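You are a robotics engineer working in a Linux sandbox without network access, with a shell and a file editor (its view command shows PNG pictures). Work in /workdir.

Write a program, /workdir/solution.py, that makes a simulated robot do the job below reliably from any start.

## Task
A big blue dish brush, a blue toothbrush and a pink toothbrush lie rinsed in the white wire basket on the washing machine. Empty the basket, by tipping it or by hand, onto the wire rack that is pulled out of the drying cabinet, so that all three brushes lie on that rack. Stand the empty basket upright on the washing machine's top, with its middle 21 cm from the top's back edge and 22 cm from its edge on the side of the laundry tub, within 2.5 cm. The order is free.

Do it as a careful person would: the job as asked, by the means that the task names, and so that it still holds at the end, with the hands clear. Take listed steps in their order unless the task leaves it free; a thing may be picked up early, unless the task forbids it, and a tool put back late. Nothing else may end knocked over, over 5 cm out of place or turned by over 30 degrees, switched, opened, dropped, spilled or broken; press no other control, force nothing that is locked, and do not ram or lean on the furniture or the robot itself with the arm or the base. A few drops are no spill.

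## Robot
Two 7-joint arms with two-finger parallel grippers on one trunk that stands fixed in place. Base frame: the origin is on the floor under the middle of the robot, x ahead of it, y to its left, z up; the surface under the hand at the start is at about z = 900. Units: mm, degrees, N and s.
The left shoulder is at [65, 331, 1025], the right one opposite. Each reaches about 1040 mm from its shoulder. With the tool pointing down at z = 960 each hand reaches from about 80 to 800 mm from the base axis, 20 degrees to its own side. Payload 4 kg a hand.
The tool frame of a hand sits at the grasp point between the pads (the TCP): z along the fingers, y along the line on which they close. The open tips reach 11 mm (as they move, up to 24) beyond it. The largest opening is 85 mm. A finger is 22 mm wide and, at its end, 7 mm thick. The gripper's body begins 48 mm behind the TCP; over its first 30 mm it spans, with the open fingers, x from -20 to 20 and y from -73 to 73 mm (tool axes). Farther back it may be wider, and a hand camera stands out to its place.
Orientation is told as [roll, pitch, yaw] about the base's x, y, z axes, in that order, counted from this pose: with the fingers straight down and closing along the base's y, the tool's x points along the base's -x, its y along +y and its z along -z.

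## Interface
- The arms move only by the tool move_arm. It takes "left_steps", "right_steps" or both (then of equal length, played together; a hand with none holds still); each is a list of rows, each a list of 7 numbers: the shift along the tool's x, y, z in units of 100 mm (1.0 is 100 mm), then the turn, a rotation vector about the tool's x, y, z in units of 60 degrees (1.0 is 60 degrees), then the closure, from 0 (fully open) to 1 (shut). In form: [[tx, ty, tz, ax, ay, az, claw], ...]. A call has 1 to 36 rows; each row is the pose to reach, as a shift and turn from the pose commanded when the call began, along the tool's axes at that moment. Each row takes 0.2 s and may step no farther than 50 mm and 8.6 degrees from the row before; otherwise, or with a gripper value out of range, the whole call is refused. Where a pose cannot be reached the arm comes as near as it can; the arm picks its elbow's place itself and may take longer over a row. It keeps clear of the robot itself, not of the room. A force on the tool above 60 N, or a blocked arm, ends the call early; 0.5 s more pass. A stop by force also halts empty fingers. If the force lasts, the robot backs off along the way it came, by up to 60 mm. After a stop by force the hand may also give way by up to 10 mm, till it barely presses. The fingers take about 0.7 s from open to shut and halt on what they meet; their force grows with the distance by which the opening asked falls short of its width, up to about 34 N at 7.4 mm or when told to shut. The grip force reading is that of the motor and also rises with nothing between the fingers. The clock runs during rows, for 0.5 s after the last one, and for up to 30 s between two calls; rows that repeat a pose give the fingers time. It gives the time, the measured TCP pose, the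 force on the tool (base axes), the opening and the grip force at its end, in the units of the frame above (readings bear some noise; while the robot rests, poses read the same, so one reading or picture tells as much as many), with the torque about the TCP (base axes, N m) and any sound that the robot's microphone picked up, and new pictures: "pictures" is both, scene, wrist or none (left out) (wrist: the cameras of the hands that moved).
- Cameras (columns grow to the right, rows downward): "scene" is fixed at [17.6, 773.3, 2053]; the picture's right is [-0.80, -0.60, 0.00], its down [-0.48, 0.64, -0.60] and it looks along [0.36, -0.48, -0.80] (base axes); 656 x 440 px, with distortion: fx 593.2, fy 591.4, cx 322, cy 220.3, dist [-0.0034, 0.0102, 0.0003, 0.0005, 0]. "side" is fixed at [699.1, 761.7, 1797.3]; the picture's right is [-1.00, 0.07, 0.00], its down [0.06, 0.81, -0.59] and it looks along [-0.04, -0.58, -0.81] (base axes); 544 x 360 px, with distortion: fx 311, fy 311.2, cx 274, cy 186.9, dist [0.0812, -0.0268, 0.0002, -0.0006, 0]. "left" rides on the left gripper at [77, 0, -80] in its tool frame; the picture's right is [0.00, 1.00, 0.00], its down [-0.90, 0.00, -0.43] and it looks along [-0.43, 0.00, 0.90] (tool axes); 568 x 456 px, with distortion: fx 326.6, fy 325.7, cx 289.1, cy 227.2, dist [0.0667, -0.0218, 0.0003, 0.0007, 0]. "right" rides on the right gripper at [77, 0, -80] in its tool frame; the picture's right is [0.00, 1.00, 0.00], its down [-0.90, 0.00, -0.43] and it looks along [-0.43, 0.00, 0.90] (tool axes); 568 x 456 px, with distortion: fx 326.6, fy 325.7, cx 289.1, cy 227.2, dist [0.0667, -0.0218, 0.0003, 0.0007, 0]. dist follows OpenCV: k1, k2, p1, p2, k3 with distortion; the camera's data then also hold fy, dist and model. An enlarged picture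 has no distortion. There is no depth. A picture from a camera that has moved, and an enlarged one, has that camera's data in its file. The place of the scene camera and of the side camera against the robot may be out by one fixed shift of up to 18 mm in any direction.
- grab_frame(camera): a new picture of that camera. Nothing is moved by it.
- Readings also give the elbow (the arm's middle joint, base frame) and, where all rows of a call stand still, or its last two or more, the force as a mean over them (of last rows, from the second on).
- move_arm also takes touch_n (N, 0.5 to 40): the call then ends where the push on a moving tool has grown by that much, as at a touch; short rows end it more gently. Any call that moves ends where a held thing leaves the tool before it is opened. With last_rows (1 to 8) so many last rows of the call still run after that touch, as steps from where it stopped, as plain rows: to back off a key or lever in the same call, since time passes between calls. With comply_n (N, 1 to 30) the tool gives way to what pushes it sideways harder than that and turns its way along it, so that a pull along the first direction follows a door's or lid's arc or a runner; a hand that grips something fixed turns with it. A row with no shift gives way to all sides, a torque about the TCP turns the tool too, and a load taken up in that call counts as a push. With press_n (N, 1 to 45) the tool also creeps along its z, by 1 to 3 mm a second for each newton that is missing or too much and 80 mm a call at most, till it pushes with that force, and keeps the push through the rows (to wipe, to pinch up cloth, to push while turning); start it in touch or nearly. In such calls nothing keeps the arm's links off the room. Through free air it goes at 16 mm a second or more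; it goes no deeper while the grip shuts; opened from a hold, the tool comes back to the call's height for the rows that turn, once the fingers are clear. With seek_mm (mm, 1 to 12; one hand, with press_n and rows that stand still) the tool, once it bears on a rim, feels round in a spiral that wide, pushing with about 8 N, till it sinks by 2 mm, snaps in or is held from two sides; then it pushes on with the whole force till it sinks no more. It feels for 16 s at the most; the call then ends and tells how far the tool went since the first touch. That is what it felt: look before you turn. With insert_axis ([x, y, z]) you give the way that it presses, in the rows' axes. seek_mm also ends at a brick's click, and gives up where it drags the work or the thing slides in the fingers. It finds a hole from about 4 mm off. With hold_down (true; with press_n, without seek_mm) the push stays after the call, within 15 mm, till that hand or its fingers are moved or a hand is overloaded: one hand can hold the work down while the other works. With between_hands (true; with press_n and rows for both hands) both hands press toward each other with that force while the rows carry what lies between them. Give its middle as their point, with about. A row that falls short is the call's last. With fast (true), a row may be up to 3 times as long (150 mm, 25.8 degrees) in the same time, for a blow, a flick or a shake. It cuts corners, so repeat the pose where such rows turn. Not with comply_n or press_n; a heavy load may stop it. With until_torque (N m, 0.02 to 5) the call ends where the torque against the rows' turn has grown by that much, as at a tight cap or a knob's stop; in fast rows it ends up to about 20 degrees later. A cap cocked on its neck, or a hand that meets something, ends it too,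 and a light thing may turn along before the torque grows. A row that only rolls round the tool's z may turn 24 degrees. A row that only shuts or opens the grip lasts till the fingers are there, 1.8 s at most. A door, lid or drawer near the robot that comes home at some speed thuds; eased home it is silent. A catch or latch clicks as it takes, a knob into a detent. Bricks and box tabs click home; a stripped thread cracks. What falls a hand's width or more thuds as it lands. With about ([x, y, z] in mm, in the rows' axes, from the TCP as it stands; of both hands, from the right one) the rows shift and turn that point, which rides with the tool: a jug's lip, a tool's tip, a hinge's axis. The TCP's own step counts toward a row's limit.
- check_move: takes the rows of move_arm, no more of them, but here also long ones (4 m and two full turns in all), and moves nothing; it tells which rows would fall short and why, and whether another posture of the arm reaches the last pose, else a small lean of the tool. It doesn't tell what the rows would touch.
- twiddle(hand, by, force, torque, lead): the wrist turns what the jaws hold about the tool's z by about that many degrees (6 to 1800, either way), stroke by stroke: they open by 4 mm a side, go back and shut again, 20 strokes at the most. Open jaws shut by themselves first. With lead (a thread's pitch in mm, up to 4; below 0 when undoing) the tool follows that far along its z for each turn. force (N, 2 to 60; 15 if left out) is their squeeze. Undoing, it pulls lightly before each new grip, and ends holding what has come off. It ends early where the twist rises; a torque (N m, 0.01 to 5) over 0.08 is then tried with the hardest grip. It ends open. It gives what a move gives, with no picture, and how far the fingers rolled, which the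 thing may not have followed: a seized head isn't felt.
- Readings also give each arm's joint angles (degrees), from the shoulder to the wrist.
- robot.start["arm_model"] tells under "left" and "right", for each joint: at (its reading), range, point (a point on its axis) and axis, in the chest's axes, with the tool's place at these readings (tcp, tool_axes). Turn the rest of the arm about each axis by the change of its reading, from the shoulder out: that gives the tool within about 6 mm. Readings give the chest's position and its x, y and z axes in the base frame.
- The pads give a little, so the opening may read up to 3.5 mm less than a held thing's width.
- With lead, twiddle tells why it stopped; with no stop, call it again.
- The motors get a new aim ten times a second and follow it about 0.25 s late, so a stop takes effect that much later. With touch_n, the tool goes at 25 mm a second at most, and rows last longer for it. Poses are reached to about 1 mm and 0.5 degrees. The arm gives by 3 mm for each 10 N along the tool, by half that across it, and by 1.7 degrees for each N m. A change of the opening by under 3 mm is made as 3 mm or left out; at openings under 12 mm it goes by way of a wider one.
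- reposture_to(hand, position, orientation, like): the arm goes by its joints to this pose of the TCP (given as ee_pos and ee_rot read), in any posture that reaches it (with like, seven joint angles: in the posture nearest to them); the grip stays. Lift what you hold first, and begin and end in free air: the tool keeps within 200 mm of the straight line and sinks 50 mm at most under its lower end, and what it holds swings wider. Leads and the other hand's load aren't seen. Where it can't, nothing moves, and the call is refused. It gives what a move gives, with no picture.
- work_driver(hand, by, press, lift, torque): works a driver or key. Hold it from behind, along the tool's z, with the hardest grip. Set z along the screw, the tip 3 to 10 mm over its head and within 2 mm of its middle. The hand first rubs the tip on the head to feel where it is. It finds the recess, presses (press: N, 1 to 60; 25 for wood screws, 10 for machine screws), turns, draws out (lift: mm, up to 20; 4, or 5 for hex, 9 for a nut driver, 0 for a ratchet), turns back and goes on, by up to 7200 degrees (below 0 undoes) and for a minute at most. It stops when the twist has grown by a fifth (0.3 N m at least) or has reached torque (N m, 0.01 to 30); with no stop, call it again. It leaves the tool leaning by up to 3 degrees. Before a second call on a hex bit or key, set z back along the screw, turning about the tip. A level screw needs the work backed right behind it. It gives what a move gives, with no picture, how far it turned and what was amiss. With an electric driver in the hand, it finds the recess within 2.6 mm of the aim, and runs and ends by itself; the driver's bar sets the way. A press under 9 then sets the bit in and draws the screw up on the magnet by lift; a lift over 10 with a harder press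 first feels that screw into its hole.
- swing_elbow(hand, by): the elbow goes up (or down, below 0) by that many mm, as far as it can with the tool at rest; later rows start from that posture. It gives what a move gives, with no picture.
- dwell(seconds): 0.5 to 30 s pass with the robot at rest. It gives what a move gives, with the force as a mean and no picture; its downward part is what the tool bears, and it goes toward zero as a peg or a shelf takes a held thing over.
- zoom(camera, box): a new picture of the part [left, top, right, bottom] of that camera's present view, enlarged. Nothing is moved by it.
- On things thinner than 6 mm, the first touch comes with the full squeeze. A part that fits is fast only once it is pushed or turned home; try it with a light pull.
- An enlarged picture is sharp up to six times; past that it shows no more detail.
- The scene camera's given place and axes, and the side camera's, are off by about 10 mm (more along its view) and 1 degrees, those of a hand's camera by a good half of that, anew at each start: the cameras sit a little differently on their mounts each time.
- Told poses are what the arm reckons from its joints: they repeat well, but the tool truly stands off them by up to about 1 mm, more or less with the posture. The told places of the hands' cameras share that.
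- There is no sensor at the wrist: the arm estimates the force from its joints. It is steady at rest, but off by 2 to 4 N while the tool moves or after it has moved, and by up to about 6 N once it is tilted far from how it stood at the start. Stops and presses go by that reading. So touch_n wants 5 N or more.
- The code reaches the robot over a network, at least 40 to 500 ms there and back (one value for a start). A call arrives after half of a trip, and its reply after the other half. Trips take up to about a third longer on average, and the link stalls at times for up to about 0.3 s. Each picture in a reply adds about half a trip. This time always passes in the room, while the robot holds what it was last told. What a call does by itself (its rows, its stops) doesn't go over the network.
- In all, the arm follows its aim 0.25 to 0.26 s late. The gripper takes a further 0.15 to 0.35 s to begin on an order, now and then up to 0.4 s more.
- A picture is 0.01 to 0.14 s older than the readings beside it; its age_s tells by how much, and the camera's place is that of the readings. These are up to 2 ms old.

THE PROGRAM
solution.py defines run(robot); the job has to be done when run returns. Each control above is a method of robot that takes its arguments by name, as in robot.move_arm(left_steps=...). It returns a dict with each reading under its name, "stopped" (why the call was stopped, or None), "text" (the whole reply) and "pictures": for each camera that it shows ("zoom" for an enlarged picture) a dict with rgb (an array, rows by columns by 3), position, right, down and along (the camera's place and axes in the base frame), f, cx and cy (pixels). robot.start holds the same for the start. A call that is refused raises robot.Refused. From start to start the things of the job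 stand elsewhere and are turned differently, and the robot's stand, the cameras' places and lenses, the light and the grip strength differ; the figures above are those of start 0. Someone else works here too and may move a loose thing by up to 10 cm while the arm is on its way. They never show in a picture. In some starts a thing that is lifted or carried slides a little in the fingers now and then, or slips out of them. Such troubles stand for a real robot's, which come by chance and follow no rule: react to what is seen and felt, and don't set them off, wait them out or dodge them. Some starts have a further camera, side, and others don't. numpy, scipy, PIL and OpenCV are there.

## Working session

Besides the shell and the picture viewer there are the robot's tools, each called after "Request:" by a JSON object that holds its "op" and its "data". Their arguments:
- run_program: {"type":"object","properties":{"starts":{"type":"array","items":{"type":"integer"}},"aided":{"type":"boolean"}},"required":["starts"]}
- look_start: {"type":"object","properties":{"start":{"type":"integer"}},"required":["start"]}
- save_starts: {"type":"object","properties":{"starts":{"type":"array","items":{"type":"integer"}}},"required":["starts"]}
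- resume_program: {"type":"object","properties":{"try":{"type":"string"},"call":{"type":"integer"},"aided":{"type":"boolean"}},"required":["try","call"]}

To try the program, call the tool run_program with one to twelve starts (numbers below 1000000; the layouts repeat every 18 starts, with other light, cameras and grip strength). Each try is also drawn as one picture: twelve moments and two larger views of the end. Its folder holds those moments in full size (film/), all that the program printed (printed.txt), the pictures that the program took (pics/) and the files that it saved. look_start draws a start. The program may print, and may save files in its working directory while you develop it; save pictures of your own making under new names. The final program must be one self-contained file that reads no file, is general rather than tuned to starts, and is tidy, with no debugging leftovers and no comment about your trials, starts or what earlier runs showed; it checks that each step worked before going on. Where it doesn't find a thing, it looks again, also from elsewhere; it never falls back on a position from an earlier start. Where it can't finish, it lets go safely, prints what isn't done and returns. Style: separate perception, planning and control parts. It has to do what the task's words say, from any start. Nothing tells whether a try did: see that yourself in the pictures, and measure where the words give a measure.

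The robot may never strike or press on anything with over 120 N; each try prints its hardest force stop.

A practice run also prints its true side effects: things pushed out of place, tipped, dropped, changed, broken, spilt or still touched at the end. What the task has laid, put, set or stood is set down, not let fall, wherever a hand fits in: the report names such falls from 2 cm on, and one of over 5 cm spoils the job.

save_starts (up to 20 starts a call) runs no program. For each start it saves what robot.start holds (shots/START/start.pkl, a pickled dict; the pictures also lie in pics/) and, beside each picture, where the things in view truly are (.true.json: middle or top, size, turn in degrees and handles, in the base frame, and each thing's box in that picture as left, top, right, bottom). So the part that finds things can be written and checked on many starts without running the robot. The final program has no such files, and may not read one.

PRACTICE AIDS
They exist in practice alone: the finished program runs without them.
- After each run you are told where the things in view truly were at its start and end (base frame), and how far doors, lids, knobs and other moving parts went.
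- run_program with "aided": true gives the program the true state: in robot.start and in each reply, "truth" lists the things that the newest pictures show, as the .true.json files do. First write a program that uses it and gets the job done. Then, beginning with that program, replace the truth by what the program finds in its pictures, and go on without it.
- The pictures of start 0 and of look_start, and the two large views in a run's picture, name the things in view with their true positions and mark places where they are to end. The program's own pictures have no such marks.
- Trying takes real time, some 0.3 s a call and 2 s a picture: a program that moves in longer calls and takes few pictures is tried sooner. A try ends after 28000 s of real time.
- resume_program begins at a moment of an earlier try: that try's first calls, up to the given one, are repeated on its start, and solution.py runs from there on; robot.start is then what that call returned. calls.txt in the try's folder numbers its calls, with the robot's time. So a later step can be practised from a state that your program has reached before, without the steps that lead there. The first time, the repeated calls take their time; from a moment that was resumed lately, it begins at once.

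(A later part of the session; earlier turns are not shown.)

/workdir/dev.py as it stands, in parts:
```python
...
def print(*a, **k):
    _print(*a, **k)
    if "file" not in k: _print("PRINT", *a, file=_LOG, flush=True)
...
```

```bash
cd /workdir && grep -E "find_brushes|grip (pink|blue)" runs/039_start66/dev.txt runs/039_start70/dev.txt runs/039_start72/dev.txt | cut -c6-170; sed -n 260,330p src/a_head.py
```

```text
039_start66/dev.txt:    find_brushes dish [671.1, 344.3, 856.0] 0.5 | pink [608.5, 280.6, 856.0] -0.1 | blue [679.3, 304.4, 856.0] 1.3 (0.7s)
039_start66/dev.txt:    find_brushes dish [244.6, -216.9, 901.4] -89.9 (0.7s)
039_start66/dev.txt:    find_brushes pink [608.9, 281.1, 856.0] 1.0 | blue [679.3, 305.6, 856.0] 1.1 (0.7s)
039_start66/dev.txt:    grip pink toothbrush [598.9, 282.0, 880.4] z[0.0, -0.05, -1.0] face 1 merit 7.4 (0.1s)
039_start66/dev.txt:    find_brushes dish [245.8, -216.5, 901.4] -89.6 | pink [315.6, -217.2, 901.4] -89.4 (0.9s)
039_start66/dev.txt:    find_brushes blue [678.8, 301.2, 856.0] 3.0 (0.7s)
039_start66/dev.txt:    grip blue toothbrush [688.8, 301.7, 879.4] z[0.0, 0.0, -1.0] face 3 merit 9.8 (0.1s)
039_start66/dev.txt:    find_brushes blue [563.8, 297.8, 856.0] 3.9 (0.7s)
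039_start66/dev.txt:    grip blue toothbrush [573.8, 298.5, 879.4] z[0.0, 0.0, -1.0] face 4 merit 9.8 (0.1s)
039_start66/dev.txt:    find_brushes dish [246.9, -216.0, 901.4] -89.4 | pink [315.6, -216.7, 901.4] -89.7 | blue [366.4, -218.1, 901.4] -91.7 (0.5s)
039_start66/dev.txt:    find_brushes dish [247.2, -216.4, 901.4] -89.5 | pink [315.5, -217.6, 901.4] -89.9 | blue [366.7, -219.1, 901.4] -91.7 (0.7s)
039_start70/dev.txt:    find_brushes dish [700.3, 218.5, 856.0] 0.2 | pink [636.6, 154.6, 856.0] 0.8 | blue [708.7, 179.2, 856.0] 0.6 (1.2s)
039_start70/dev.txt:    find_brushes dish [294.5, -167.8, 900.7] -92.4 (0.9s)
039_start70/dev.txt:    find_brushes pink [638.3, 156.9, 856.0] 0.7 | blue [709.7, 181.6, 856.0] 0.5 (1.0s)
039_start70/dev.txt:    grip pink toothbrush [628.3, 157.8, 880.4] z[0.0, -0.05, -1.0] face 1 merit 7.4 (0.1s)
039_start70/dev.txt:    find_brushes dish [293.9, -167.5, 900.7] -92.5 | pink [366.6, -168.4, 900.7] -89.9 (0.5s)
039_start70/dev.txt:    find_brushes blue [709.7, 176.9, 856.0] 2.0 (1.1s)
039_start70/dev.txt:    grip blue toothbrush [719.7, 177.3, 879.4] z[0.0, 0.0, -1.0] face 2 merit 9.8 (0.1s)
039_start70/dev.txt:    find_brushes dish [294.3, -167.6, 900.7] -92.3 | pink [367.2, -167.5, 900.7] -89.9 | blue [420.5, -147.7, 900.7] 91.5 (0.8s)
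039_start70/dev.txt:    find_brushes  (0.6s)
039_start70/dev.txt:    find_brushes dish [294.6, -167.6, 900.7] -92.5 | pink [367.4, -168.5, 900.7] -90.7 | blue [420.3, -151.6, 900.7] 90.4 (0.6s)
039_start70/dev.txt:    find_brushes dish [295.2, -168.6, 900.7] -92.3 | pink [367.9, -168.9, 900.7] -90.0 | blue [421.0, -151.2, 900.7] -91.4 (1.0s)
039_start72/dev.txt:    find_brushes dish [726.0, 392.3, 856.0] 0.2 | pink [663.1, 328.9, 856.0] -0.2 | blue [734.3, 353.2, 856.0] 0.4 (0.7s)
039_start72/dev.txt:    find_brushes dish [295.7, -217.9, 900.6] -91.3 (0.9s)
039_start72/dev.txt:    find_brushes pink [663.3, 330.5, 856.0] 0.9 | blue [733.3, 354.7, 856.0] 1.6 (1.1s)
039_start72/dev.txt:    grip pink toothbrush [653.3, 331.3, 880.4] z[0.0, -0.05, -1.0] face 1 merit 7.3 (0.1s)
039_start72/dev.txt:    find_brushes dish [296.5, -217.8, 900.6] -90.8 | pink [366.6, -222.6, 900.6] -91.2 (1.0s)
039_start72/dev.txt:    find_brushes blue [733.8, 350.4, 856.0] 2.2 (0.6s)
039_start72/dev.txt:    grip blue toothbrush [743.8, 350.7, 879.4] z[0.0, 0.0, -1.0] face 2 merit 9.8 (0.1s)
039_start72/dev.txt:    find_brushes dish [297.9, -217.4, 900.6] -90.8 | pink [366.9, -222.2, 900.6] -91.4 | blue [417.8, -222.5, 900.6] -91.2 (0.6s)
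039_start72/dev.txt:    find_brushes dish [298.1, -217.9, 900.6] -90.5 | pink [367.1, -222.7, 900.6] -90.7 | blue [418.2, -222.5, 900.6] -92.5 (1.0s)
        along, across, _ = self.frame.local(points).T
        beside = abs(across) - np.interp(along, *zip(*self.brush.profile)) / 2
        return np.maximum(beside, np.maximum(self.brush.tail - along, along - self.brush.head))


# The hand, in the tool frame.
FULL_OPENING = 85.0
FINGER_THICKNESS = 7.0
FINGER_HALF_WIDTH = 11.0
CAMERA_MOUNT = np.array([77.0, 0.0, -80.0])
CAMERA_TILT = 25.4


def tip_length(opening):
    """How far the finger tips reach beyond the TCP."""
    return np.sqrt(57.0 ** 2 - (opening / 2 - 5) ** 2) - 33


def taper(near, far, count=5):
    """Points on the edges between two rectangles (x from, x to, y from, y to, z)."""
    rows = np.linspace(near, far, count)
    return np.vstack([rows[:, [i, j, 4]] for i in (0, 1) for j in (2, 3)])


def finger_parts(opening):
    """The convex parts of both fingers."""
    gap, tip, knuckle = opening / 2, tip_length(opening), 59 + 0.165 * opening
    pad = (-FINGER_HALF_WIDTH, FINGER_HALF_WIDTH, gap, gap + FINGER_THICKNESS)
    joint = (-17, 17, gap, gap + 24, tip - 46)
    parts = [taper((*pad, tip), (-11, 11, gap, gap + 13, tip - 38)),
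             taper((-13, 13, gap, gap + 13, tip - 36), joint, 2),
             taper(joint, (-19, 19, 5, knuckle, -70), 7),
             taper((-19, 19, 5, knuckle, -70), (-19, 19, 5, knuckle, -84), 3)]
    return parts + [part * [1, -1, 1] for part in parts]


def hand_points(opening):
    """Points on the fingers, the body, its two boxes, the camera bar and the wrist."""
    boxes = [(-58, -33, -18, 18, -79, -122), (62, 98, -14, 14, -79, -119),
             (30, 75, -46, 46, -138, -171), (-38, 38, -16, 16, -90, -270),
             (-16, 16, -40, 40, -90, -270), (-27, 27, -27, 27, -90, -270),
             (-46, 46, -68, 68, -270, -350)]
    return np.vstack(finger_parts(opening)
                     + [taper((*box[:4], box[4]), (*box[:4], box[5]), 8) for box in boxes])


SHUT_HAND = hand_points(0)
```

```bash
cd /workdir && md5sum solution.py final_v1.py
```

```text
a68520893c044ab78cca1deaafa7b99c  solution.py
a68520893c044ab78cca1deaafa7b99c  final_v1.py
```

Request:
{"op": "run_program", "data": {"starts": [78,79,80,81,82,83,84,85,86,87,88,89]}}

```text
start 78: the program ran to its end; ended at 226 s after 84 calls; force stops 0; side effects: none; picture: runs/040_start78/film.png
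truly, at the start (base frame, mm): dish brush middle [713.0, 388.0, 876.0], turned 0.0 degrees; top of the middle drying rack top [420.0, -285.0, 900.0], turned -90.0 degrees; toothbrush middle [683.0, 323.0, 864.0], turned 0.0 degrees; toothbrush middle [753.0, 348.0, 864.0], turned 0.0 degrees; freezer basket middle [713.0, 353.0, 935.0], turned -90.0 degrees; washing machine top top [775.0, 300.0, 850.0], turned -90.0 degrees; middle drying rack middle [420.0, -285.0, 896.0], slid to 360.0 (shut 0.0, open 360.0); washing machine start button middle [494.0, 45.0, 760.0], slid to -0.0 (shut 0.0, open 2.0); washing machine power button middle [494.0, 150.0, 760.0], slid to -0.0 (shut 0.0, open 2.0); washing machine program dial middle [486.0, 305.0, 776.0], turned to 0.0 degrees (shut 0.0, open 315.0)
truly, at the end (base frame, mm): dish brush middle [249.0, -214.0, 920.0], turned -89.0 degrees; top of the middle drying rack top [420.0, -285.0, 900.0], turned -90.0 degrees; toothbrush middle [319.0, -246.0, 908.0], turned -90.0 degrees; toothbrush middle [377.0, -243.0, 908.0], turned -91.0 degrees; freezer basket middle [838.0, 377.0, 935.0], turned -90.0 degrees; washing machine top top [775.0, 300.0, 850.0], turned -90.0 degrees; middle drying rack middle [420.0, -285.0, 896.0], slid to 360.0 (shut 0.0, open 360.0)
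truly, parts that move: middle drying rack slides from 0 (shut) to 360 (open) mm: 360 at the start, 360 to 360 on the way, 360 at the end; washing machine start button slides from 0 (shut) to 2 (open) mm: -0 at the start, -0 to -0 on the way, -0 at the end; washing machine power button slides from 0 (shut) to 2 (open) mm: -0 at the start, -0 to -0 on the way, -0 at the end; washing machine program dial turns from 0 (shut) to 315 (open) degrees: 0 at the start, 0 to 0 on the way, 0 at the end; drying cabinet door turns from 0 (shut) to 86 (open) degrees: 86 at the start, 86 to 86 on the way, 86 at the end; washing machine soap drawer slides from 0 (shut) to 200 (open) mm: 0 at the start, 0 to 0 on the way, 0 at the end; washing machine drum turns from 0 (shut) to 120 (open) degrees: 0 at the start, 0 to 0 on the way, 0 at the end
Done.

start 79: the program ran to its end; ended at 213 s after 85 calls; force stops 0; side effects: none; picture: runs/040_start79/film.png
truly, at the start (base frame, mm): dish brush middle [762.0, 422.0, 876.0], turned 0.0 degrees; top of the middle drying rack top [420.0, -235.0, 900.0], turned -90.0 degrees; toothbrush middle [732.0, 357.0, 864.0], turned 0.0 degrees; toothbrush middle [802.0, 382.0, 864.0], turned 0.0 degrees; freezer basket middle [762.0, 387.0, 935.0], turned -90.0 degrees; washing machine top top [775.0, 350.0, 850.0], turned -90.0 degrees; middle drying rack middle [420.0, -235.0, 896.0], slid to 360.0 (shut 0.0, open 360.0); washing machine start button middle [494.0, 95.0, 760.0], slid to -0.0 (shut 0.0, open 2.0); washing machine power button middle [494.0, 200.0, 760.0], slid to -0.0 (shut 0.0, open 2.0); washing machine program dial middle [486.0, 355.0, 776.0], turned to 0.0 degrees (shut 0.0, open 315.0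)
truly, at the end (base frame, mm): dish brush middle [248.0, -166.0, 920.0], turned -90.0 degrees; top of the middle drying rack top [420.0, -235.0, 900.0], turned -90.0 degrees; toothbrush middle [318.0, -197.0, 908.0], turned -90.0 degrees; toothbrush middle [371.0, -191.0, 908.0], turned -90.0 degrees; freezer basket middle [838.0, 428.0, 935.0], turned -90.0 degrees; washing machine top top [775.0, 350.0, 850.0], turned -90.0 degrees; middle drying rack middle [420.0, -235.0, 896.0], slid to 360.0 (shut 0.0, open 360.0)
truly, parts that move: middle drying rack slides from 0 (shut) to 360 (open) mm: 360 at the start, 360 to 360 on the way, 360 at the end; washing machine start button slides from 0 (shut) to 2 (open) mm: -0 at the start, -0 to -0 on the way, -0 at the end; washing machine power button slides from 0 (shut) to 2 (open) mm: -0 at the start, -0 to -0 on the way, -0 at the end; washing machine program dial turns from 0 (shut) to 315 (open) degrees: 0 at the start, 0 to 0 on the way, 0 at the end; drying cabinet door turns from 0 (shut) to 86 (open) degrees: 86 at the start, 86 to 86 on the way, 86 at the end; washing machine soap drawer slides from 0 (shut) to 200 (open) mm: 0 at the start, 0 to 0 on the way, 0 at the end; cold tap turns from 0 (shut) to 85 (open) degrees: 0 at the start, 0 to 0 on the way, 0 at the end
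Done.

start 80: the program ran to its end; ended at 217 s after 85 calls; force stops 0; side effects: none; picture: runs/040_start80/film.png
truly, at the start (base frame, mm): dish brush middle [761.0, 309.0, 876.0], turned 0.0 degrees; top of the middle drying rack top [420.0, -235.0, 900.0], turned -90.0 degrees; toothbrush middle [731.0, 244.0, 864.0], turned 0.0 degrees; toothbrush middle [801.0, 269.0, 864.0], turned 0.0 degrees; freezer basket middle [761.0, 274.0, 935.0], turned -90.0 degrees; washing machine top top [775.0, 350.0, 850.0], turned -90.0 degrees; middle drying rack middle [420.0, -235.0, 896.0], slid to 360.0 (shut 0.0, open 360.0); washing machine program dial middle [486.0, 355.0, 776.0], turned to 0.0 degrees (shut 0.0, open 315.0); washing machine power button middle [494.0, 200.0, 760.0], slid to -0.0 (shut 0.0, open 2.0); washing machine start button middle [494.0, 95.0, 760.0], slid to -0.0 (shut 0.0, open 2.0)
truly, at the end (base frame, mm): dish brush middle [249.0, -166.0, 920.0], turned -89.0 degrees; top of the middle drying rack top [420.0, -235.0, 900.0], turned -90.0 degrees; toothbrush middle [320.0, -199.0, 908.0], turned -89.0 degrees; toothbrush middle [376.0, -197.0, 908.0], turned -90.0 degrees; freezer basket middle [839.0, 424.0, 935.0], turned -90.0 degrees; washing machine top top [775.0, 350.0, 850.0], turned -90.0 degrees; middle drying rack middle [420.0, -235.0, 896.0], slid to 360.0 (shut 0.0, open 360.0)
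truly, parts that move: middle drying rack slides from 0 (shut) to 360 (open) mm: 360 at the start, 360 to 360 on the way, 360 at the end; washing machine program dial turns from 0 (shut) to 315 (open) degrees: 0 at the start, 0 to 0 on the way, 0 at the end; washing machine power button slides from 0 (shut) to 2 (open) mm: -0 at the start, -0 to -0 on the way, -0 at the end; washing machine start button slides from 0 (shut) to 2 (open) mm: -0 at the start, -0 to -0 on the way, -0 at the end; drying cabinet door turns from 0 (shut) to 86 (open) degrees: 86 at the start, 86 to 86 on the way, 86 at the end; washing machine soap drawer slides from 0 (shut) to 200 (open) mm: 0 at the start, 0 to 0 on the way, 0 at the end; washing machine drum turns from 0 (shut) to 120 (open) degrees: 0 at the start, 0 to 0 on the way, 0 at the end
Done.

start 81: the program ran to its end; ended at 268 s after 105 calls; force stops 0; side effects: none; picture: runs/040_start81/film.png
truly, at the start (base frame, mm): dish brush middle [652.0, 261.0, 876.0], turned 0.0 degrees; top of the middle drying rack top [420.0, -235.0, 900.0], turned -90.0 degrees; toothbrush middle [622.0, 196.0, 864.0], turned 0.0 degrees; toothbrush middle [692.0, 221.0, 864.0], turned 0.0 degrees; freezer basket middle [652.0, 226.0, 935.0], turned -90.0 degrees; washing machine top top [775.0, 350.0, 850.0], turned -90.0 degrees; middle drying rack middle [420.0, -235.0, 896.0], slid to 360.0 (shut 0.0, open 360.0); washing machine start button middle [494.0, 95.0, 760.0], slid to -0.0 (shut 0.0, open 2.0); washing machine power button middle [494.0, 200.0, 760.0], slid to -0.0 (shut 0.0, open 2.0); washing machine program dial middle [486.0, 355.0, 776.0], turned to 0.0 degrees (shut 0.0, open 315.0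)
truly, at the end (base frame, mm): dish brush middle [252.0, -167.0, 920.0], turned -89.0 degrees; top of the middle drying rack top [420.0, -235.0, 900.0], turned -90.0 degrees; toothbrush middle [320.0, -200.0, 908.0], turned -90.0 degrees; toothbrush middle [376.0, -201.0, 908.0], turned -89.0 degrees; freezer basket middle [837.0, 423.0, 935.0], turned -90.0 degrees; washing machine top top [775.0, 350.0, 850.0], turned -90.0 degrees; middle drying rack middle [420.0, -235.0, 896.0], slid to 360.0 (shut 0.0, open 360.0)
truly, parts that move: middle drying rack slides from 0 (shut) to 360 (open) mm: 360 at the start, 360 to 360 on the way, 360 at the end; washing machine start button slides from 0 (shut) to 2 (open) mm: -0 at the start, -0 to -0 on the way, -0 at the end; washing machine power button slides from 0 (shut) to 2 (open) mm: -0 at the start, -0 to -0 on the way, -0 at the end; washing machine program dial turns from 0 (shut) to 315 (open) degrees: 0 at the start, 0 to 0 on the way, 0 at the end; drying cabinet door turns from 0 (shut) to 86 (open) degrees: 86 at the start, 86 to 86 on the way, 86 at the end; washing machine soap drawer slides from 0 (shut) to 200 (open) mm: 0 at the start, 0 to 0 on the way, 0 at the end
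Trying again: the blue toothbrush is no longer where it was seen.
Done.

start 82: the program ran to its end; ended at 231 s after 86 calls; force stops 0; side effects: none; picture: runs/040_start82/film.png
truly, at the start (base frame, mm): dish brush middle [739.0, 200.0, 876.0], turned 0.0 degrees; top of the middle drying rack top [420.0, -235.0, 900.0], turned -90.0 degrees; toothbrush middle [709.0, 135.0, 864.0], turned 0.0 degrees; toothbrush middle [779.0, 160.0, 864.0], turned 0.0 degrees; freezer basket middle [739.0, 165.0, 935.0], turned -90.0 degrees; washing machine top top [775.0, 350.0, 850.0], turned -90.0 degrees; middle drying rack middle [420.0, -235.0, 896.0], slid to 360.0 (shut 0.0, open 360.0); washing machine program dial middle [486.0, 355.0, 776.0], turned to 0.0 degrees (shut 0.0, open 315.0); washing machine power button middle [494.0, 200.0, 760.0], slid to -0.0 (shut 0.0, open 2.0); washing machine start button middle [494.0, 95.0, 760.0], slid to -0.0 (shut 0.0, open 2.0); top drying rack middle [780.0, -235.0, 1296.0], slid to 0.0 (shut 0.0, open 360.0); washing machine soap drawer middle [577.0, 535.0, 770.0], slid to 0.0 (shut 0.0, open 200.0)
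truly, at the end (base frame, mm): dish brush middle [248.0, -209.0, 920.0], turned -90.0 degrees; top of the middle drying rack top [420.0, -235.0, 900.0], turned -90.0 degrees; toothbrush middle [318.0, -199.0, 908.0], turned -90.0 degrees; toothbrush middle [370.0, -198.0, 908.0], turned -91.0 degrees; freezer basket middle [836.0, 426.0, 935.0], turned -90.0 degrees; washing machine top top [775.0, 350.0, 850.0], turned -90.0 degrees; middle drying rack middle [420.0, -235.0, 896.0], slid to 360.0 (shut 0.0, open 360.0)
truly, parts that move: middle drying rack slides from 0 (shut) to 360 (open) mm: 360 at the start, 360 to 360 on the way, 360 at the end; washing machine program dial turns from 0 (shut) to 315 (open) degrees: 0 at the start, 0 to 0 on the way, 0 at the end; washing machine power button slides from 0 (shut) to 2 (open) mm: -0 at the start, -0 to -0 on the way, -0 at the end; washing machine start button slides from 0 (shut) to 2 (open) mm: -0 at the start, -0 to -0 on the way, -0 at the end; top drying rack slides from 0 (shut) to 360 (open) mm: 0 at the start, 0 to 0 on the way, 0 at the end; washing machine soap drawer slides from 0 (shut) to 200 (open) mm: 0 at the start, 0 to 0 on the way, 0 at the end; drying cabinet door turns from 0 (shut) to 86 (open) degrees: 86 at the start, 86 to 86 on the way, 86 at the end; cold tap turns from 0 (shut) to 85 (open) degrees: 0 at the start, 0 to 0 on the way, 0 at the end
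Done.

start 83: the program ran to its end; ended at 231 s after 86 calls; force stops 0; side effects: none; picture: runs/040_start83/film.png
truly, at the start (base frame, mm): dish brush middle [652.0, 270.0, 876.0], turned 0.0 degrees; top of the middle drying rack top [420.0, -285.0, 900.0], turned -90.0 degrees; toothbrush middle [622.0, 205.0, 864.0], turned 0.0 degrees; toothbrush middle [692.0, 230.0, 864.0], turned 0.0 degrees; freezer basket middle [652.0, 235.0, 935.0], turned -90.0 degrees; washing machine top top [775.0, 300.0, 850.0], turned -90.0 degrees; middle drying rack middle [420.0, -285.0, 896.0], slid to 360.0 (shut 0.0, open 360.0); washing machine program dial middle [486.0, 305.0, 776.0], turned to 0.0 degrees (shut 0.0, open 315.0); washing machine start button middle [494.0, 45.0, 760.0], slid to -0.0 (shut 0.0, open 2.0); washing machine power button middle [494.0, 150.0, 760.0], slid to -0.0 (shut 0.0, open 2.0); washing machine soap drawer middle [577.0, 485.0, 770.0], slid to 0.0 (shut 0.0, open 200.0); top drying rack middle [780.0, -285.0, 1296.0], slid to 0.0 (shut 0.0, open 360.0)
truly, at the end (base frame, mm): dish brush middle [250.0, -215.0, 920.0], turned -89.0 degrees; top of the middle drying rack top [420.0, -285.0, 900.0], turned -90.0 degrees; toothbrush middle [321.0, -249.0, 908.0], turned -90.0 degrees; toothbrush middle [371.0, -247.0, 908.0], turned -91.0 degrees; freezer basket middle [838.0, 378.0, 935.0], turned -90.0 degrees; washing machine top top [775.0, 300.0, 850.0], turned -90.0 degrees; middle drying rack middle [420.0, -285.0, 896.0], slid to 360.0 (shut 0.0, open 360.0)
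truly, parts that move: middle drying rack slides from 0 (shut) to 360 (open) mm: 360 at the start, 360 to 360 on the way, 360 at the end; washing machine program dial turns from 0 (shut) to 315 (open) degrees: 0 at the start, 0 to 0 on the way, 0 at the end; washing machine start button slides from 0 (shut) to 2 (open) mm: -0 at the start, -0 to -0 on the way, -0 at the end; washing machine power button slides from 0 (shut) to 2 (open) mm: -0 at the start, -0 to -0 on the way, -0 at the end; washing machine soap drawer slides from 0 (shut) to 200 (open) mm: 0 at the start, 0 to 0 on the way, 0 at the end; top drying rack slides from 0 (shut) to 360 (open) mm: 0 at the start, 0 to 0 on the way, 0 at the end; drying cabinet door turns from 0 (shut) to 86 (open) degrees: 86 at the start, 86 to 86 on the way, 86 at the end
Done.

start 84: the program ran to its end; ended at 298 s after 119 calls; force stops 0; side effects: none; picture: runs/040_start84/film.png
truly, at the start (base frame, mm): dish brush middle [674.0, 345.0, 876.0], turned 0.0 degrees; top of the middle drying rack top [420.0, -285.0, 900.0], turned -90.0 degrees; toothbrush middle [644.0, 280.0, 864.0], turned 0.0 degrees; toothbrush middle [714.0, 305.0, 864.0], turned 0.0 degrees; freezer basket middle [674.0, 310.0, 935.0], turned -90.0 degrees; washing machine top top [775.0, 300.0, 850.0], turned -90.0 degrees; middle drying rack middle [420.0, -285.0, 896.0], slid to 360.0 (shut 0.0, open 360.0); washing machine start button middle [494.0, 45.0, 760.0], slid to -0.0 (shut 0.0, open 2.0); washing machine power button middle [494.0, 150.0, 760.0], slid to -0.0 (shut 0.0, open 2.0)
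truly, at the end (base frame, mm): dish brush middle [248.0, -241.0, 912.0], turned -87.0 degrees; top of the middle drying rack top [420.0, -285.0, 900.0], turned -90.0 degrees; toothbrush middle [318.0, -250.0, 908.0], turned -90.0 degrees; toothbrush middle [371.0, -248.0, 908.0], turned -91.0 degrees; freezer basket middle [839.0, 375.0, 935.0], turned -90.0 degrees; washing machine top top [775.0, 300.0, 850.0], turned -90.0 degrees; middle drying rack middle [420.0, -285.0, 896.0], slid to 360.0 (shut 0.0, open 360.0)
truly, parts that move: middle drying rack slides from 0 (shut) to 360 (open) mm: 360 at the start, 360 to 360 on the way, 360 at the end; washing machine start button slides from 0 (shut) to 2 (open) mm: -0 at the start, -0 to -0 on the way, -0 at the end; washing machine power button slides from 0 (shut) to 2 (open) mm: -0 at the start, -0 to -0 on the way, -0 at the end; washing machine program dial turns from 0 (shut) to 315 (open) degrees: 0 at the start, 0 to 0 on the way, 0 at the end; drying cabinet door turns from 0 (shut) to 86 (open) degrees: 86 at the start, 86 to 86 on the way, 86 at the end; washing machine soap drawer slides from 0 (shut) to 200 (open) mm: 0 at the start, 0 to 0 on the way, 0 at the end; washing machine drum turns from 0 (shut) to 120 (open) degrees: 0 at the start, 0 to 0 on the way, 0 at the end
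Trying again: the dish brush is no longer where it was seen.
Trying again: what the hand held has left the fingers.
Done.

start 85: the program ran to its end; ended at 219 s after 85 calls; force stops 0; side effects: none; picture: runs/040_start85/film.png
truly, at the start (base frame, mm): dish brush middle [651.0, 412.0, 876.0], turned 0.0 degrees; top of the middle drying rack top [420.0, -235.0, 900.0], turned -90.0 degrees; toothbrush middle [621.0, 347.0, 864.0], turned 0.0 degrees; toothbrush middle [691.0, 372.0, 864.0], turned 0.0 degrees; freezer basket middle [651.0, 377.0, 935.0], turned -90.0 degrees; washing machine top top [775.0, 350.0, 850.0], turned -90.0 degrees; middle drying rack middle [420.0, -235.0, 896.0], slid to 360.0 (shut 0.0, open 360.0); washing machine program dial middle [486.0, 355.0, 776.0], turned to 0.0 degrees (shut 0.0, open 315.0); washing machine start button middle [494.0, 95.0, 760.0], slid to -0.0 (shut 0.0, open 2.0); washing machine soap drawer middle [577.0, 535.0, 770.0], slid to 0.0 (shut 0.0, open 200.0); washing machine power button middle [494.0, 200.0, 760.0], slid to -0.0 (shut 0.0, open 2.0)
truly, at the end (base frame, mm): dish brush middle [248.0, -167.0, 920.0], turned -89.0 degrees; top of the middle drying rack top [420.0, -235.0, 900.0], turned -90.0 degrees; toothbrush middle [319.0, -200.0, 908.0], turned -90.0 degrees; toothbrush middle [374.0, -198.0, 908.0], turned -90.0 degrees; freezer basket middle [838.0, 424.0, 935.0], turned -90.0 degrees; washing machine top top [775.0, 350.0, 850.0], turned -90.0 degrees; middle drying rack middle [420.0, -235.0, 896.0], slid to 360.0 (shut 0.0, open 360.0)
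truly, parts that move: middle drying rack slides from 0 (shut) to 360 (open) mm: 360 at the start, 360 to 360 on the way, 360 at the end; washing machine program dial turns from 0 (shut) to 315 (open) degrees: 0 at the start, 0 to 0 on the way, 0 at the end; washing machine start button slides from 0 (shut) to 2 (open) mm: -0 at the start, -0 to -0 on the way, -0 at the end; washing machine soap drawer slides from 0 (shut) to 200 (open) mm: 0 at the start, 0 to 0 on the way, 0 at the end; washing machine power button slides from 0 (shut) to 2 (open) mm: -0 at the start, -0 to -0 on the way, -0 at the end; drying cabinet door turns from 0 (shut) to 86 (open) degrees: 86 at the start, 86 to 86 on the way, 86 at the end; washing machine door turns from 0 (shut) to 130 (open) degrees: 0 at the start, 0 to 0 on the way, 0 at the end; cold tap turns from 0 (shut) to 85 (open) degrees: 0 at the start, 0 to 0 on the way, 0 at the end
Done.

start 86: the program ran to its end; ended at 264 s after 105 calls; force stops 0; side effects: none; picture: runs/040_start86/film.png
truly, at the start (base frame, mm): dish brush middle [743.0, 432.0, 876.0], turned 0.0 degrees; top of the middle drying rack top [470.0, -285.0, 900.0], turned -90.0 degrees; toothbrush middle [713.0, 367.0, 864.0], turned 0.0 degrees; toothbrush middle [783.0, 392.0, 864.0], turned 0.0 degrees; freezer basket middle [743.0, 397.0, 935.0], turned -90.0 degrees; washing machine top top [825.0, 300.0, 850.0], turned -90.0 degrees; middle drying rack middle [470.0, -285.0, 896.0], slid to 360.0 (shut 0.0, open 360.0); washing machine program dial middle [536.0, 305.0, 776.0], turned to 0.0 degrees (shut 0.0, open 315.0); washing machine start button middle [544.0, 45.0, 760.0], slid to -0.0 (shut 0.0, open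 2.0); washing machine soap drawer middle [627.0, 485.0, 770.0], slid to 0.0 (shut 0.0, open 200.0)
truly, at the end (base frame, mm): dish brush middle [298.0, -216.0, 920.0], turned -88.0 degrees; top of the middle drying rack top [470.0, -285.0, 900.0], turned -90.0 degrees; toothbrush middle [369.0, -248.0, 908.0], turned -89.0 degrees; toothbrush middle [424.0, -246.0, 908.0], turned -92.0 degrees; freezer basket middle [888.0, 376.0, 935.0], turned -89.0 degrees; washing machine top top [825.0, 300.0, 850.0], turned -90.0 degrees; middle drying rack middle [470.0, -285.0, 896.0], slid to 359.9 (shut 0.0, open 360.0)
truly, parts that move: middle drying rack slides from 0 (shut) to 360 (open) mm: 360 at the start, 359.9 to 360 on the way, 359.9 at the end; washing machine program dial turns from 0 (shut) to 315 (open) degrees: 0 at the start, 0 to 0 on the way, 0 at the end; washing machine start button slides from 0 (shut) to 2 (open) mm: -0 at the start, -0 to -0 on the way, -0 at the end; washing machine soap drawer slides from 0 (shut) to 200 (open) mm: 0 at the start, 0 to 0 on the way, 0 at the end; drying cabinet door turns from 0 (shut) to 86 (open) degrees: 86 at the start, 86 to 86 on the way, 86 at the end; washing machine power button slides from 0 (shut) to 2 (open) mm: -0 at the start, -0 to -0 on the way, -0 at the end
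Done.

start 87: the program ran to its end; ended at 219 s after 86 calls; force stops 0; side effects: none; picture: runs/040_start87/film.png
truly, at the start (base frame, mm): dish brush middle [698.0, 339.0, 876.0], turned 0.0 degrees; top of the middle drying rack top [420.0, -235.0, 900.0], turned -90.0 degrees; toothbrush middle [668.0, 274.0, 864.0], turned 0.0 degrees; toothbrush middle [738.0, 299.0, 864.0], turned 0.0 degrees; freezer basket middle [698.0, 304.0, 935.0], turned -90.0 degrees; washing machine top top [775.0, 350.0, 850.0], turned -90.0 degrees; middle drying rack middle [420.0, -235.0, 896.0], slid to 360.0 (shut 0.0, open 360.0); washing machine start button middle [494.0, 95.0, 760.0], slid to -0.0 (shut 0.0, open 2.0); washing machine program dial middle [486.0, 355.0, 776.0], turned to 0.0 degrees (shut 0.0, open 315.0); washing machine power button middle [494.0, 200.0, 760.0], slid to -0.0 (shut 0.0, open 2.0); washing machine soap drawer middle [577.0, 535.0, 770.0], slid to 0.0 (shut 0.0, open 200.0)
truly, at the end (base frame, mm): dish brush middle [248.0, -163.0, 920.0], turned -90.0 degrees; top of the middle drying rack top [420.0, -235.0, 900.0], turned -90.0 degrees; toothbrush middle [321.0, -197.0, 908.0], turned -90.0 degrees; toothbrush middle [374.0, -193.0, 908.0], turned -90.0 degrees; freezer basket middle [838.0, 429.0, 935.0], turned -90.0 degrees; washing machine top top [775.0, 350.0, 850.0], turned -90.0 degrees; middle drying rack middle [420.0, -235.0, 896.0], slid to 360.0 (shut 0.0, open 360.0)
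truly, parts that move: middle drying rack slides from 0 (shut) to 360 (open) mm: 360 at the start, 360 to 360 on the way, 360 at the end; washing machine start button slides from 0 (shut) to 2 (open) mm: -0 at the start, -0 to -0 on the way, -0 at the end; washing machine program dial turns from 0 (shut) to 315 (open) degrees: 0 at the start, 0 to 0 on the way, 0 at the end; washing machine power button slides from 0 (shut) to 2 (open) mm: -0 at the start, -0 to -0 on the way, -0 at the end; washing machine soap drawer slides from 0 (shut) to 200 (open) mm: 0 at the start, 0 to 0 on the way, 0 at the end; drying cabinet door turns from 0 (shut) to 86 (open) degrees: 86 at the start, 86 to 86 on the way, 86 at the end; washing machine drum turns from 0 (shut) to 120 (open) degrees: 0 at the start, 0 to 0 on the way, 0 at the end; cold tap turns from 0 (shut) to 85 (open) degrees: 0 at the start, 0 to 0 on the way, 0 at the end
Done.

start 88: the program ran to its end; ended at 226 s after 86 calls; force stops 0; side effects: none; picture: runs/040_start88/film.png
truly, at the start (base frame, mm): dish brush middle [701.0, 220.0, 876.0], turned 0.0 degrees; top of the middle drying rack top [470.0, -235.0, 900.0], turned -90.0 degrees; toothbrush middle [671.0, 155.0, 864.0], turned 0.0 degrees; toothbrush middle [741.0, 180.0, 864.0], turned 0.0 degrees; freezer basket middle [701.0, 185.0, 935.0], turned -90.0 degrees; washing machine top top [825.0, 350.0, 850.0], turned -90.0 degrees; middle drying rack middle [470.0, -235.0, 896.0], slid to 360.0 (shut 0.0, open 360.0); washing machine start button middle [544.0, 95.0, 760.0], slid to -0.0 (shut 0.0, open 2.0); washing machine program dial middle [536.0, 355.0, 776.0], turned to 0.0 degrees (shut 0.0, open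 315.0); washing machine power button middle [544.0, 200.0, 760.0], slid to -0.0 (shut 0.0, open 2.0)
truly, at the end (base frame, mm): dish brush middle [298.0, -165.0, 920.0], turned -90.0 degrees; top of the middle drying rack top [470.0, -235.0, 900.0], turned -90.0 degrees; toothbrush middle [368.0, -198.0, 908.0], turned -90.0 degrees; toothbrush middle [421.0, -197.0, 908.0], turned -89.0 degrees; freezer basket middle [886.0, 428.0, 935.0], turned -90.0 degrees; washing machine top top [825.0, 350.0, 850.0], turned -90.0 degrees; middle drying rack middle [470.0, -235.0, 896.0], slid to 360.0 (shut 0.0, open 360.0)
truly, parts that move: middle drying rack slides from 0 (shut) to 360 (open) mm: 360 at the start, 360 to 360 on the way, 360 at the end; washing machine start button slides from 0 (shut) to 2 (open) mm: -0 at the start, -0 to -0 on the way, -0 at the end; washing machine program dial turns from 0 (shut) to 315 (open) degrees: 0 at the start, 0 to 0 on the way, 0 at the end; washing machine power button slides from 0 (shut) to 2 (open) mm: -0 at the start, -0 to -0 on the way, -0 at the end; drying cabinet door turns from 0 (shut) to 86 (open) degrees: 86 at the start, 86 to 86 on the way, 86 at the end; washing machine soap drawer slides from 0 (shut) to 200 (open) mm: 0 at the start, 0 to 0 on the way, 0 at the end
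Done.

start 89: the program ran to its end; ended at 244 s after 86 calls; force stops 0; side effects: none; picture: runs/040_start89/film.png
truly, at the start (base frame, mm): dish brush middle [673.0, 376.0, 876.0], turned 0.0 degrees; top of the middle drying rack top [420.0, -235.0, 900.0], turned -90.0 degrees; toothbrush middle [643.0, 311.0, 864.0], turned 0.0 degrees; toothbrush middle [713.0, 336.0, 864.0], turned 0.0 degrees; freezer basket middle [673.0, 341.0, 935.0], turned -90.0 degrees; washing machine top top [775.0, 350.0, 850.0], turned -90.0 degrees; middle drying rack middle [420.0, -235.0, 896.0], slid to 360.0 (shut 0.0, open 360.0); washing machine program dial middle [486.0, 355.0, 776.0], turned to 0.0 degrees (shut 0.0, open 315.0); washing machine start button middle [494.0, 95.0, 760.0], slid to -0.0 (shut 0.0, open 2.0); washing machine power button middle [494.0, 200.0, 760.0], slid to -0.0 (shut 0.0, open 2.0)
truly, at the end (base frame, mm): dish brush middle [248.0, -165.0, 920.0], turned -89.0 degrees; top of the middle drying rack top [420.0, -235.0, 900.0], turned -90.0 degrees; toothbrush middle [320.0, -198.0, 908.0], turned -90.0 degrees; toothbrush middle [376.0, -197.0, 908.0], turned -92.0 degrees; freezer basket middle [837.0, 428.0, 935.0], turned -90.0 degrees; washing machine top top [775.0, 350.0, 850.0], turned -90.0 degrees; middle drying rack middle [420.0, -235.0, 896.0], slid to 359.9 (shut 0.0, open 360.0)
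truly, parts that move: middle drying rack slides from 0 (shut) to 360 (open) mm: 360 at the start, 359.9 to 360 on the way, 359.9 at the end; washing machine program dial turns from 0 (shut) to 315 (open) degrees: 0 at the start, 0 to 0 on the way, 0 at the end; washing machine start button slides from 0 (shut) to 2 (open) mm: -0 at the start, -0 to -0 on the way, -0 at the end; washing machine power button slides from 0 (shut) to 2 (open) mm: -0 at the start, -0 to -0 on the way, -0 at the end; drying cabinet door turns from 0 (shut) to 86 (open) degrees: 86 at the start, 86 to 86 on the way, 86 at the end; washing machine soap drawer slides from 0 (shut) to 200 (open) mm: 0 at the start, 0 to 0 on the way, 0 at the end
Done.
```

View /workdir/runs/040_start84/film.png

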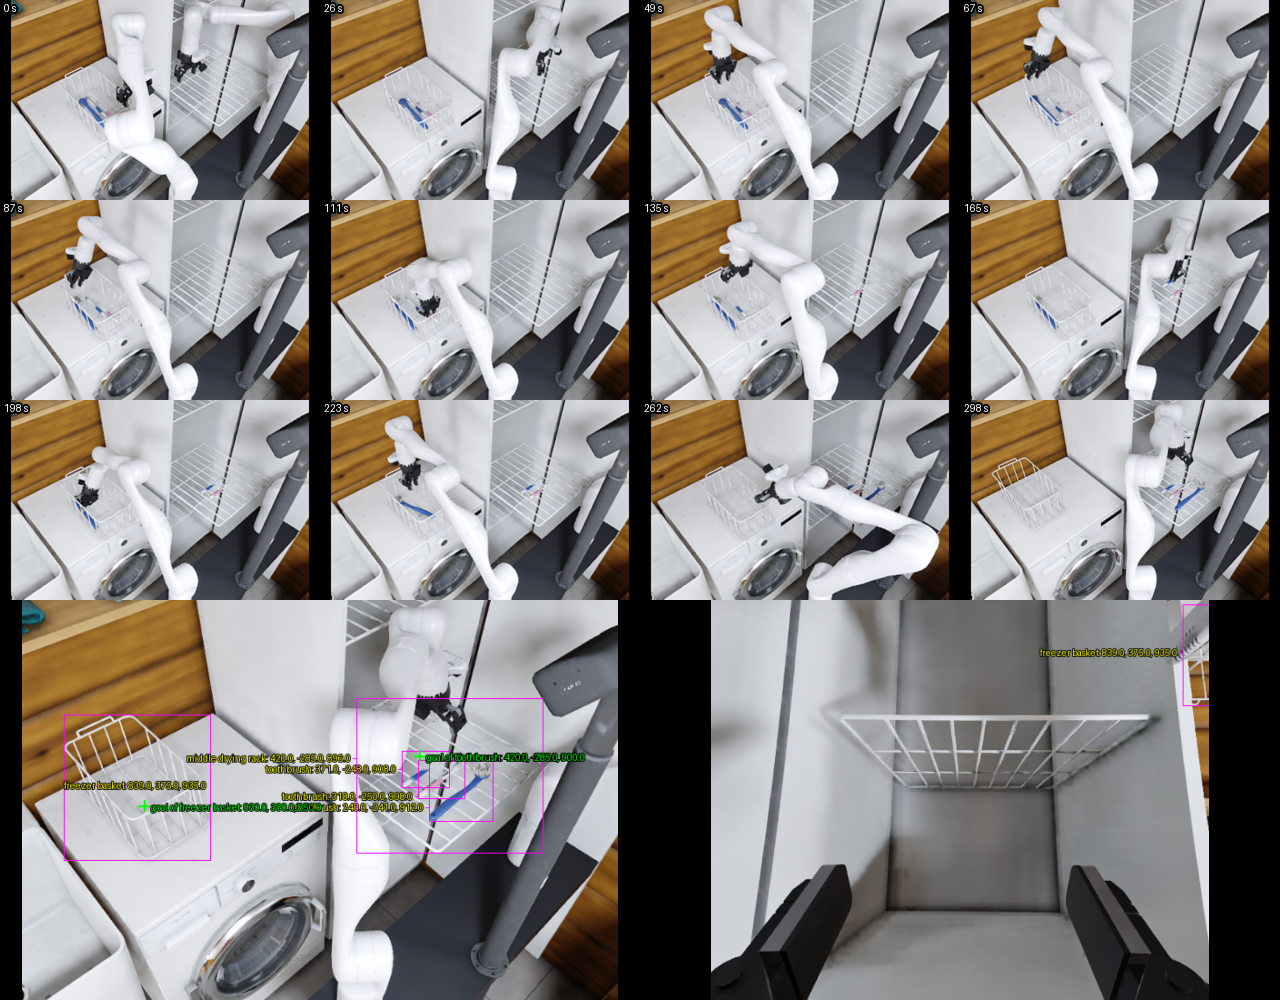

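View /workdir/runs/040_start86/film.png

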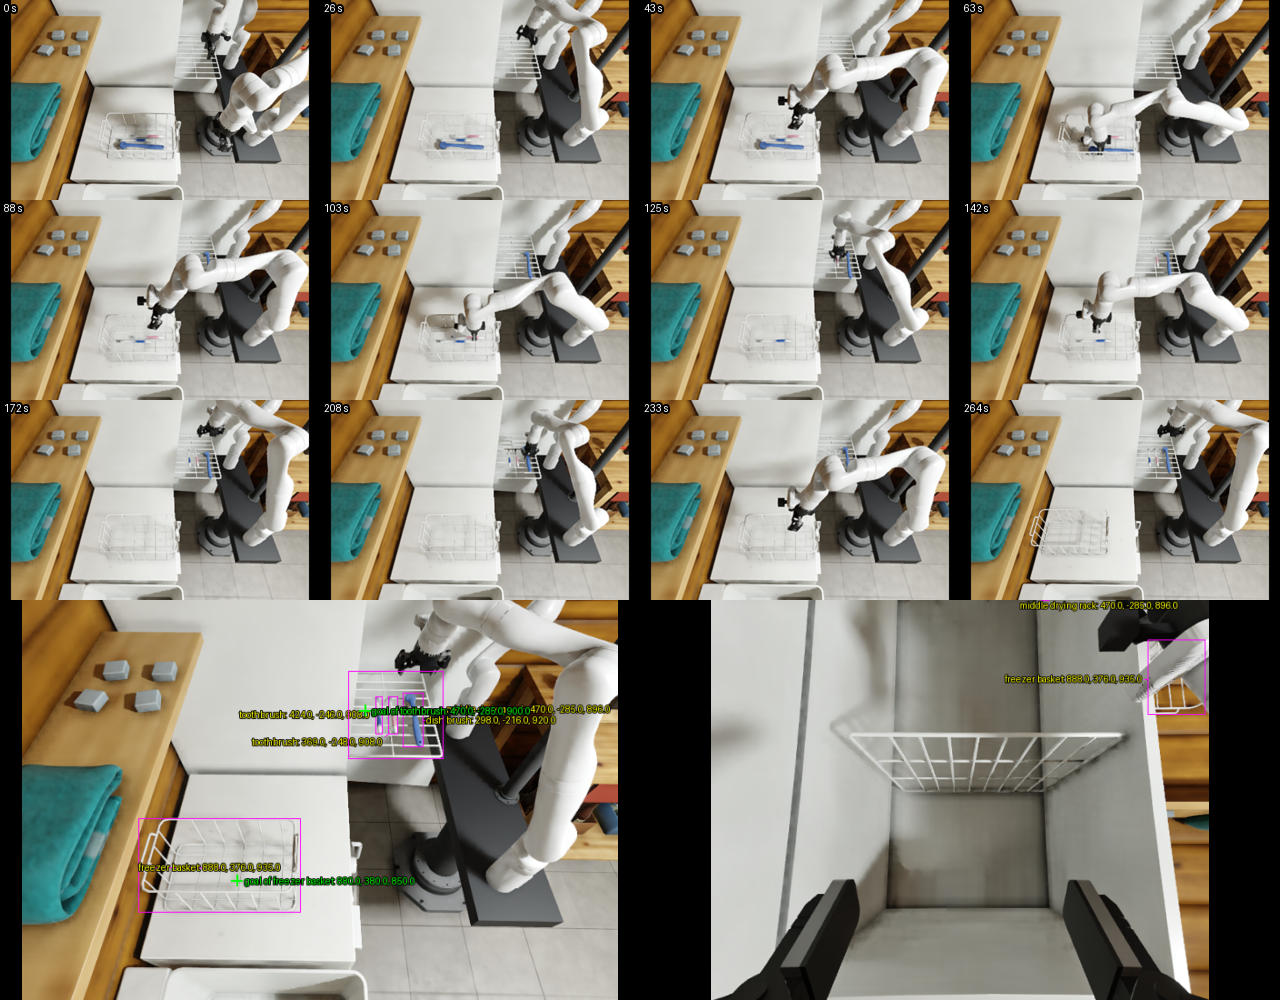

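```bash
cd /workdir && python - <<'EOF'
import numpy as np
ends={78:(838,377,775,300),79:(838,428,775,350),80:(839,424,775,350),81:(837,423,775,350),82:(836,426,775,350),83:(838,378,775,300),84:(839,375,775,300),85:(838,424,775,350),86:(888,376,825,300),87:(838,429,775,350),88:(886,428,825,350),89:(837,428,775,350)}
print({s:round(float(np.hypot(x-wx-55,y-wy-80)),1) for s,(x,y,wx,wy) in ends.items()})
for s in (81,84,86):
    L=[l.split() for l in open(f'runs/040_start{s}/calls.txt')]
    t=[float(l[1]) for l in L]
    print(s,' '.join(('P' if l[3]=='grab_frame' else f'{b-a:.1f}') for l,a,b in zip(L[1:],t,t[1:])))
EOF
cat runs/038_start*/printed.txt runs/040_start*/printed.txt | sort | uniq -c; grep -l "left the fingers" runs/038_start*/printed.txt runs/040_start*/printed.txt | wc -l; md5sum solution.py final_v1.py runs/040_start89/solution.py
```

```text
{78: 8.5, 79: 8.2, 80: 10.8, 81: 9.9, 82: 7.2, 83: 8.2, 84: 10.3, 85: 10.0, 86: 8.9, 87: 8.1, 88: 6.3, 89: 7.3}
81 7.0 P 6.3 P 3.6 P 4.9 P 11.0 P 6.9 P 5.2 3.2 P 5.4 P 0.9 2.1 3.0 0.8 1.4 6.7 2.9 3.2 1.2 2.4 P 4.8 2.1 P 5.1 3.0 P 5.3 P 0.9 2.1 2.9 0.8 1.2 6.5 2.3 3.3 1.2 2.8 P 4.8 P 5.4 3.2 P 5.5 P 1.8 2.8 P 7.1 3.0 P 6.0 P 0.9 1.9 3.7 2.8 3.2 P 6.5 3.0 P 5.3 P 1.0 2.0 2.8 0.8 1.4 7.2 2.1 3.1 1.2 2.3 P 6.6 P 3.0 P 4.1 4.1 P 4.3 1.0 P 4.7 1.6 4.9 0.8 2.6 1.4 2.0 P 7.7 P
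84 7.8 P 6.6 P 3.7 P 4.8 P 10.1 P 6.5 P 5.7 3.1 P 5.2 P 1.8 1.7 P 6.0 3.0 P 5.1 P 0.9 2.1 2.9 0.8 1.4 1.9 1.8 1.0 2.7 P 6.0 3.0 P 5.4 P 0.9 2.1 2.8 0.8 1.4 6.7 2.2 3.3 1.2 2.8 P 5.5 P 5.5 3.8 P 5.4 P 1.0 2.1 3.0 0.8 1.2 6.9 2.2 3.2 1.6 2.3 P 6.3 P 7.0 3.0 P 5.3 P 0.9 0.8 7.5 3.8 3.4 P 6.9 3.0 P 5.4 P 1.0 2.1 2.9 0.8 1.4 7.1 2.1 3.1 1.4 2.4 P 6.3 P 3.0 P 2.9 2.4 P 4.1 1.9 P 4.5 1.6 3.5 0.8 2.5 2.2 2.1 P 6.4 P
86 8.4 P 6.2 P 3.5 P 4.6 P 10.2 P 7.2 P 5.9 2.9 P 5.2 P 0.9 2.0 2.9 0.8 1.3 7.3 2.2 3.3 1.1 2.9 P 5.7 P 5.7 3.1 P 5.9 P 1.0 2.0 2.8 0.7 1.4 7.1 2.1 3.5 1.2 1.9 P 6.6 P 5.8 3.0 P 5.3 P 0.8 2.1 3.0 0.7 1.4 7.7 2.0 3.3 1.1 2.4 P 6.7 P 8.3 P 6.2 1.7 P 0.9 P 0.8 2.1 3.0 0.7 1.6 1.6 2.0 3.1 1.2 2.1 P 6.4 P 3.0 P 4.9 3.9 P 3.9 1.0 P 4.5 1.3 3.8 0.8 2.9 2.1 2.7 P 7.7 P
     24 Done.
      2 Trying again: the blue toothbrush is no longer where it was seen.
      2 Trying again: the dish brush is no longer where it was seen.
      1 Trying again: the fingers shut to 0 mm at the blue toothbrush.
      6 Trying again: what the hand held has left the fingers.
5
a68520893c044ab78cca1deaafa7b99c  solution.py
a68520893c044ab78cca1deaafa7b99c  final_v1.py
a68520893c044ab78cca1deaafa7b99c  runs/040_start89/solution.py
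```

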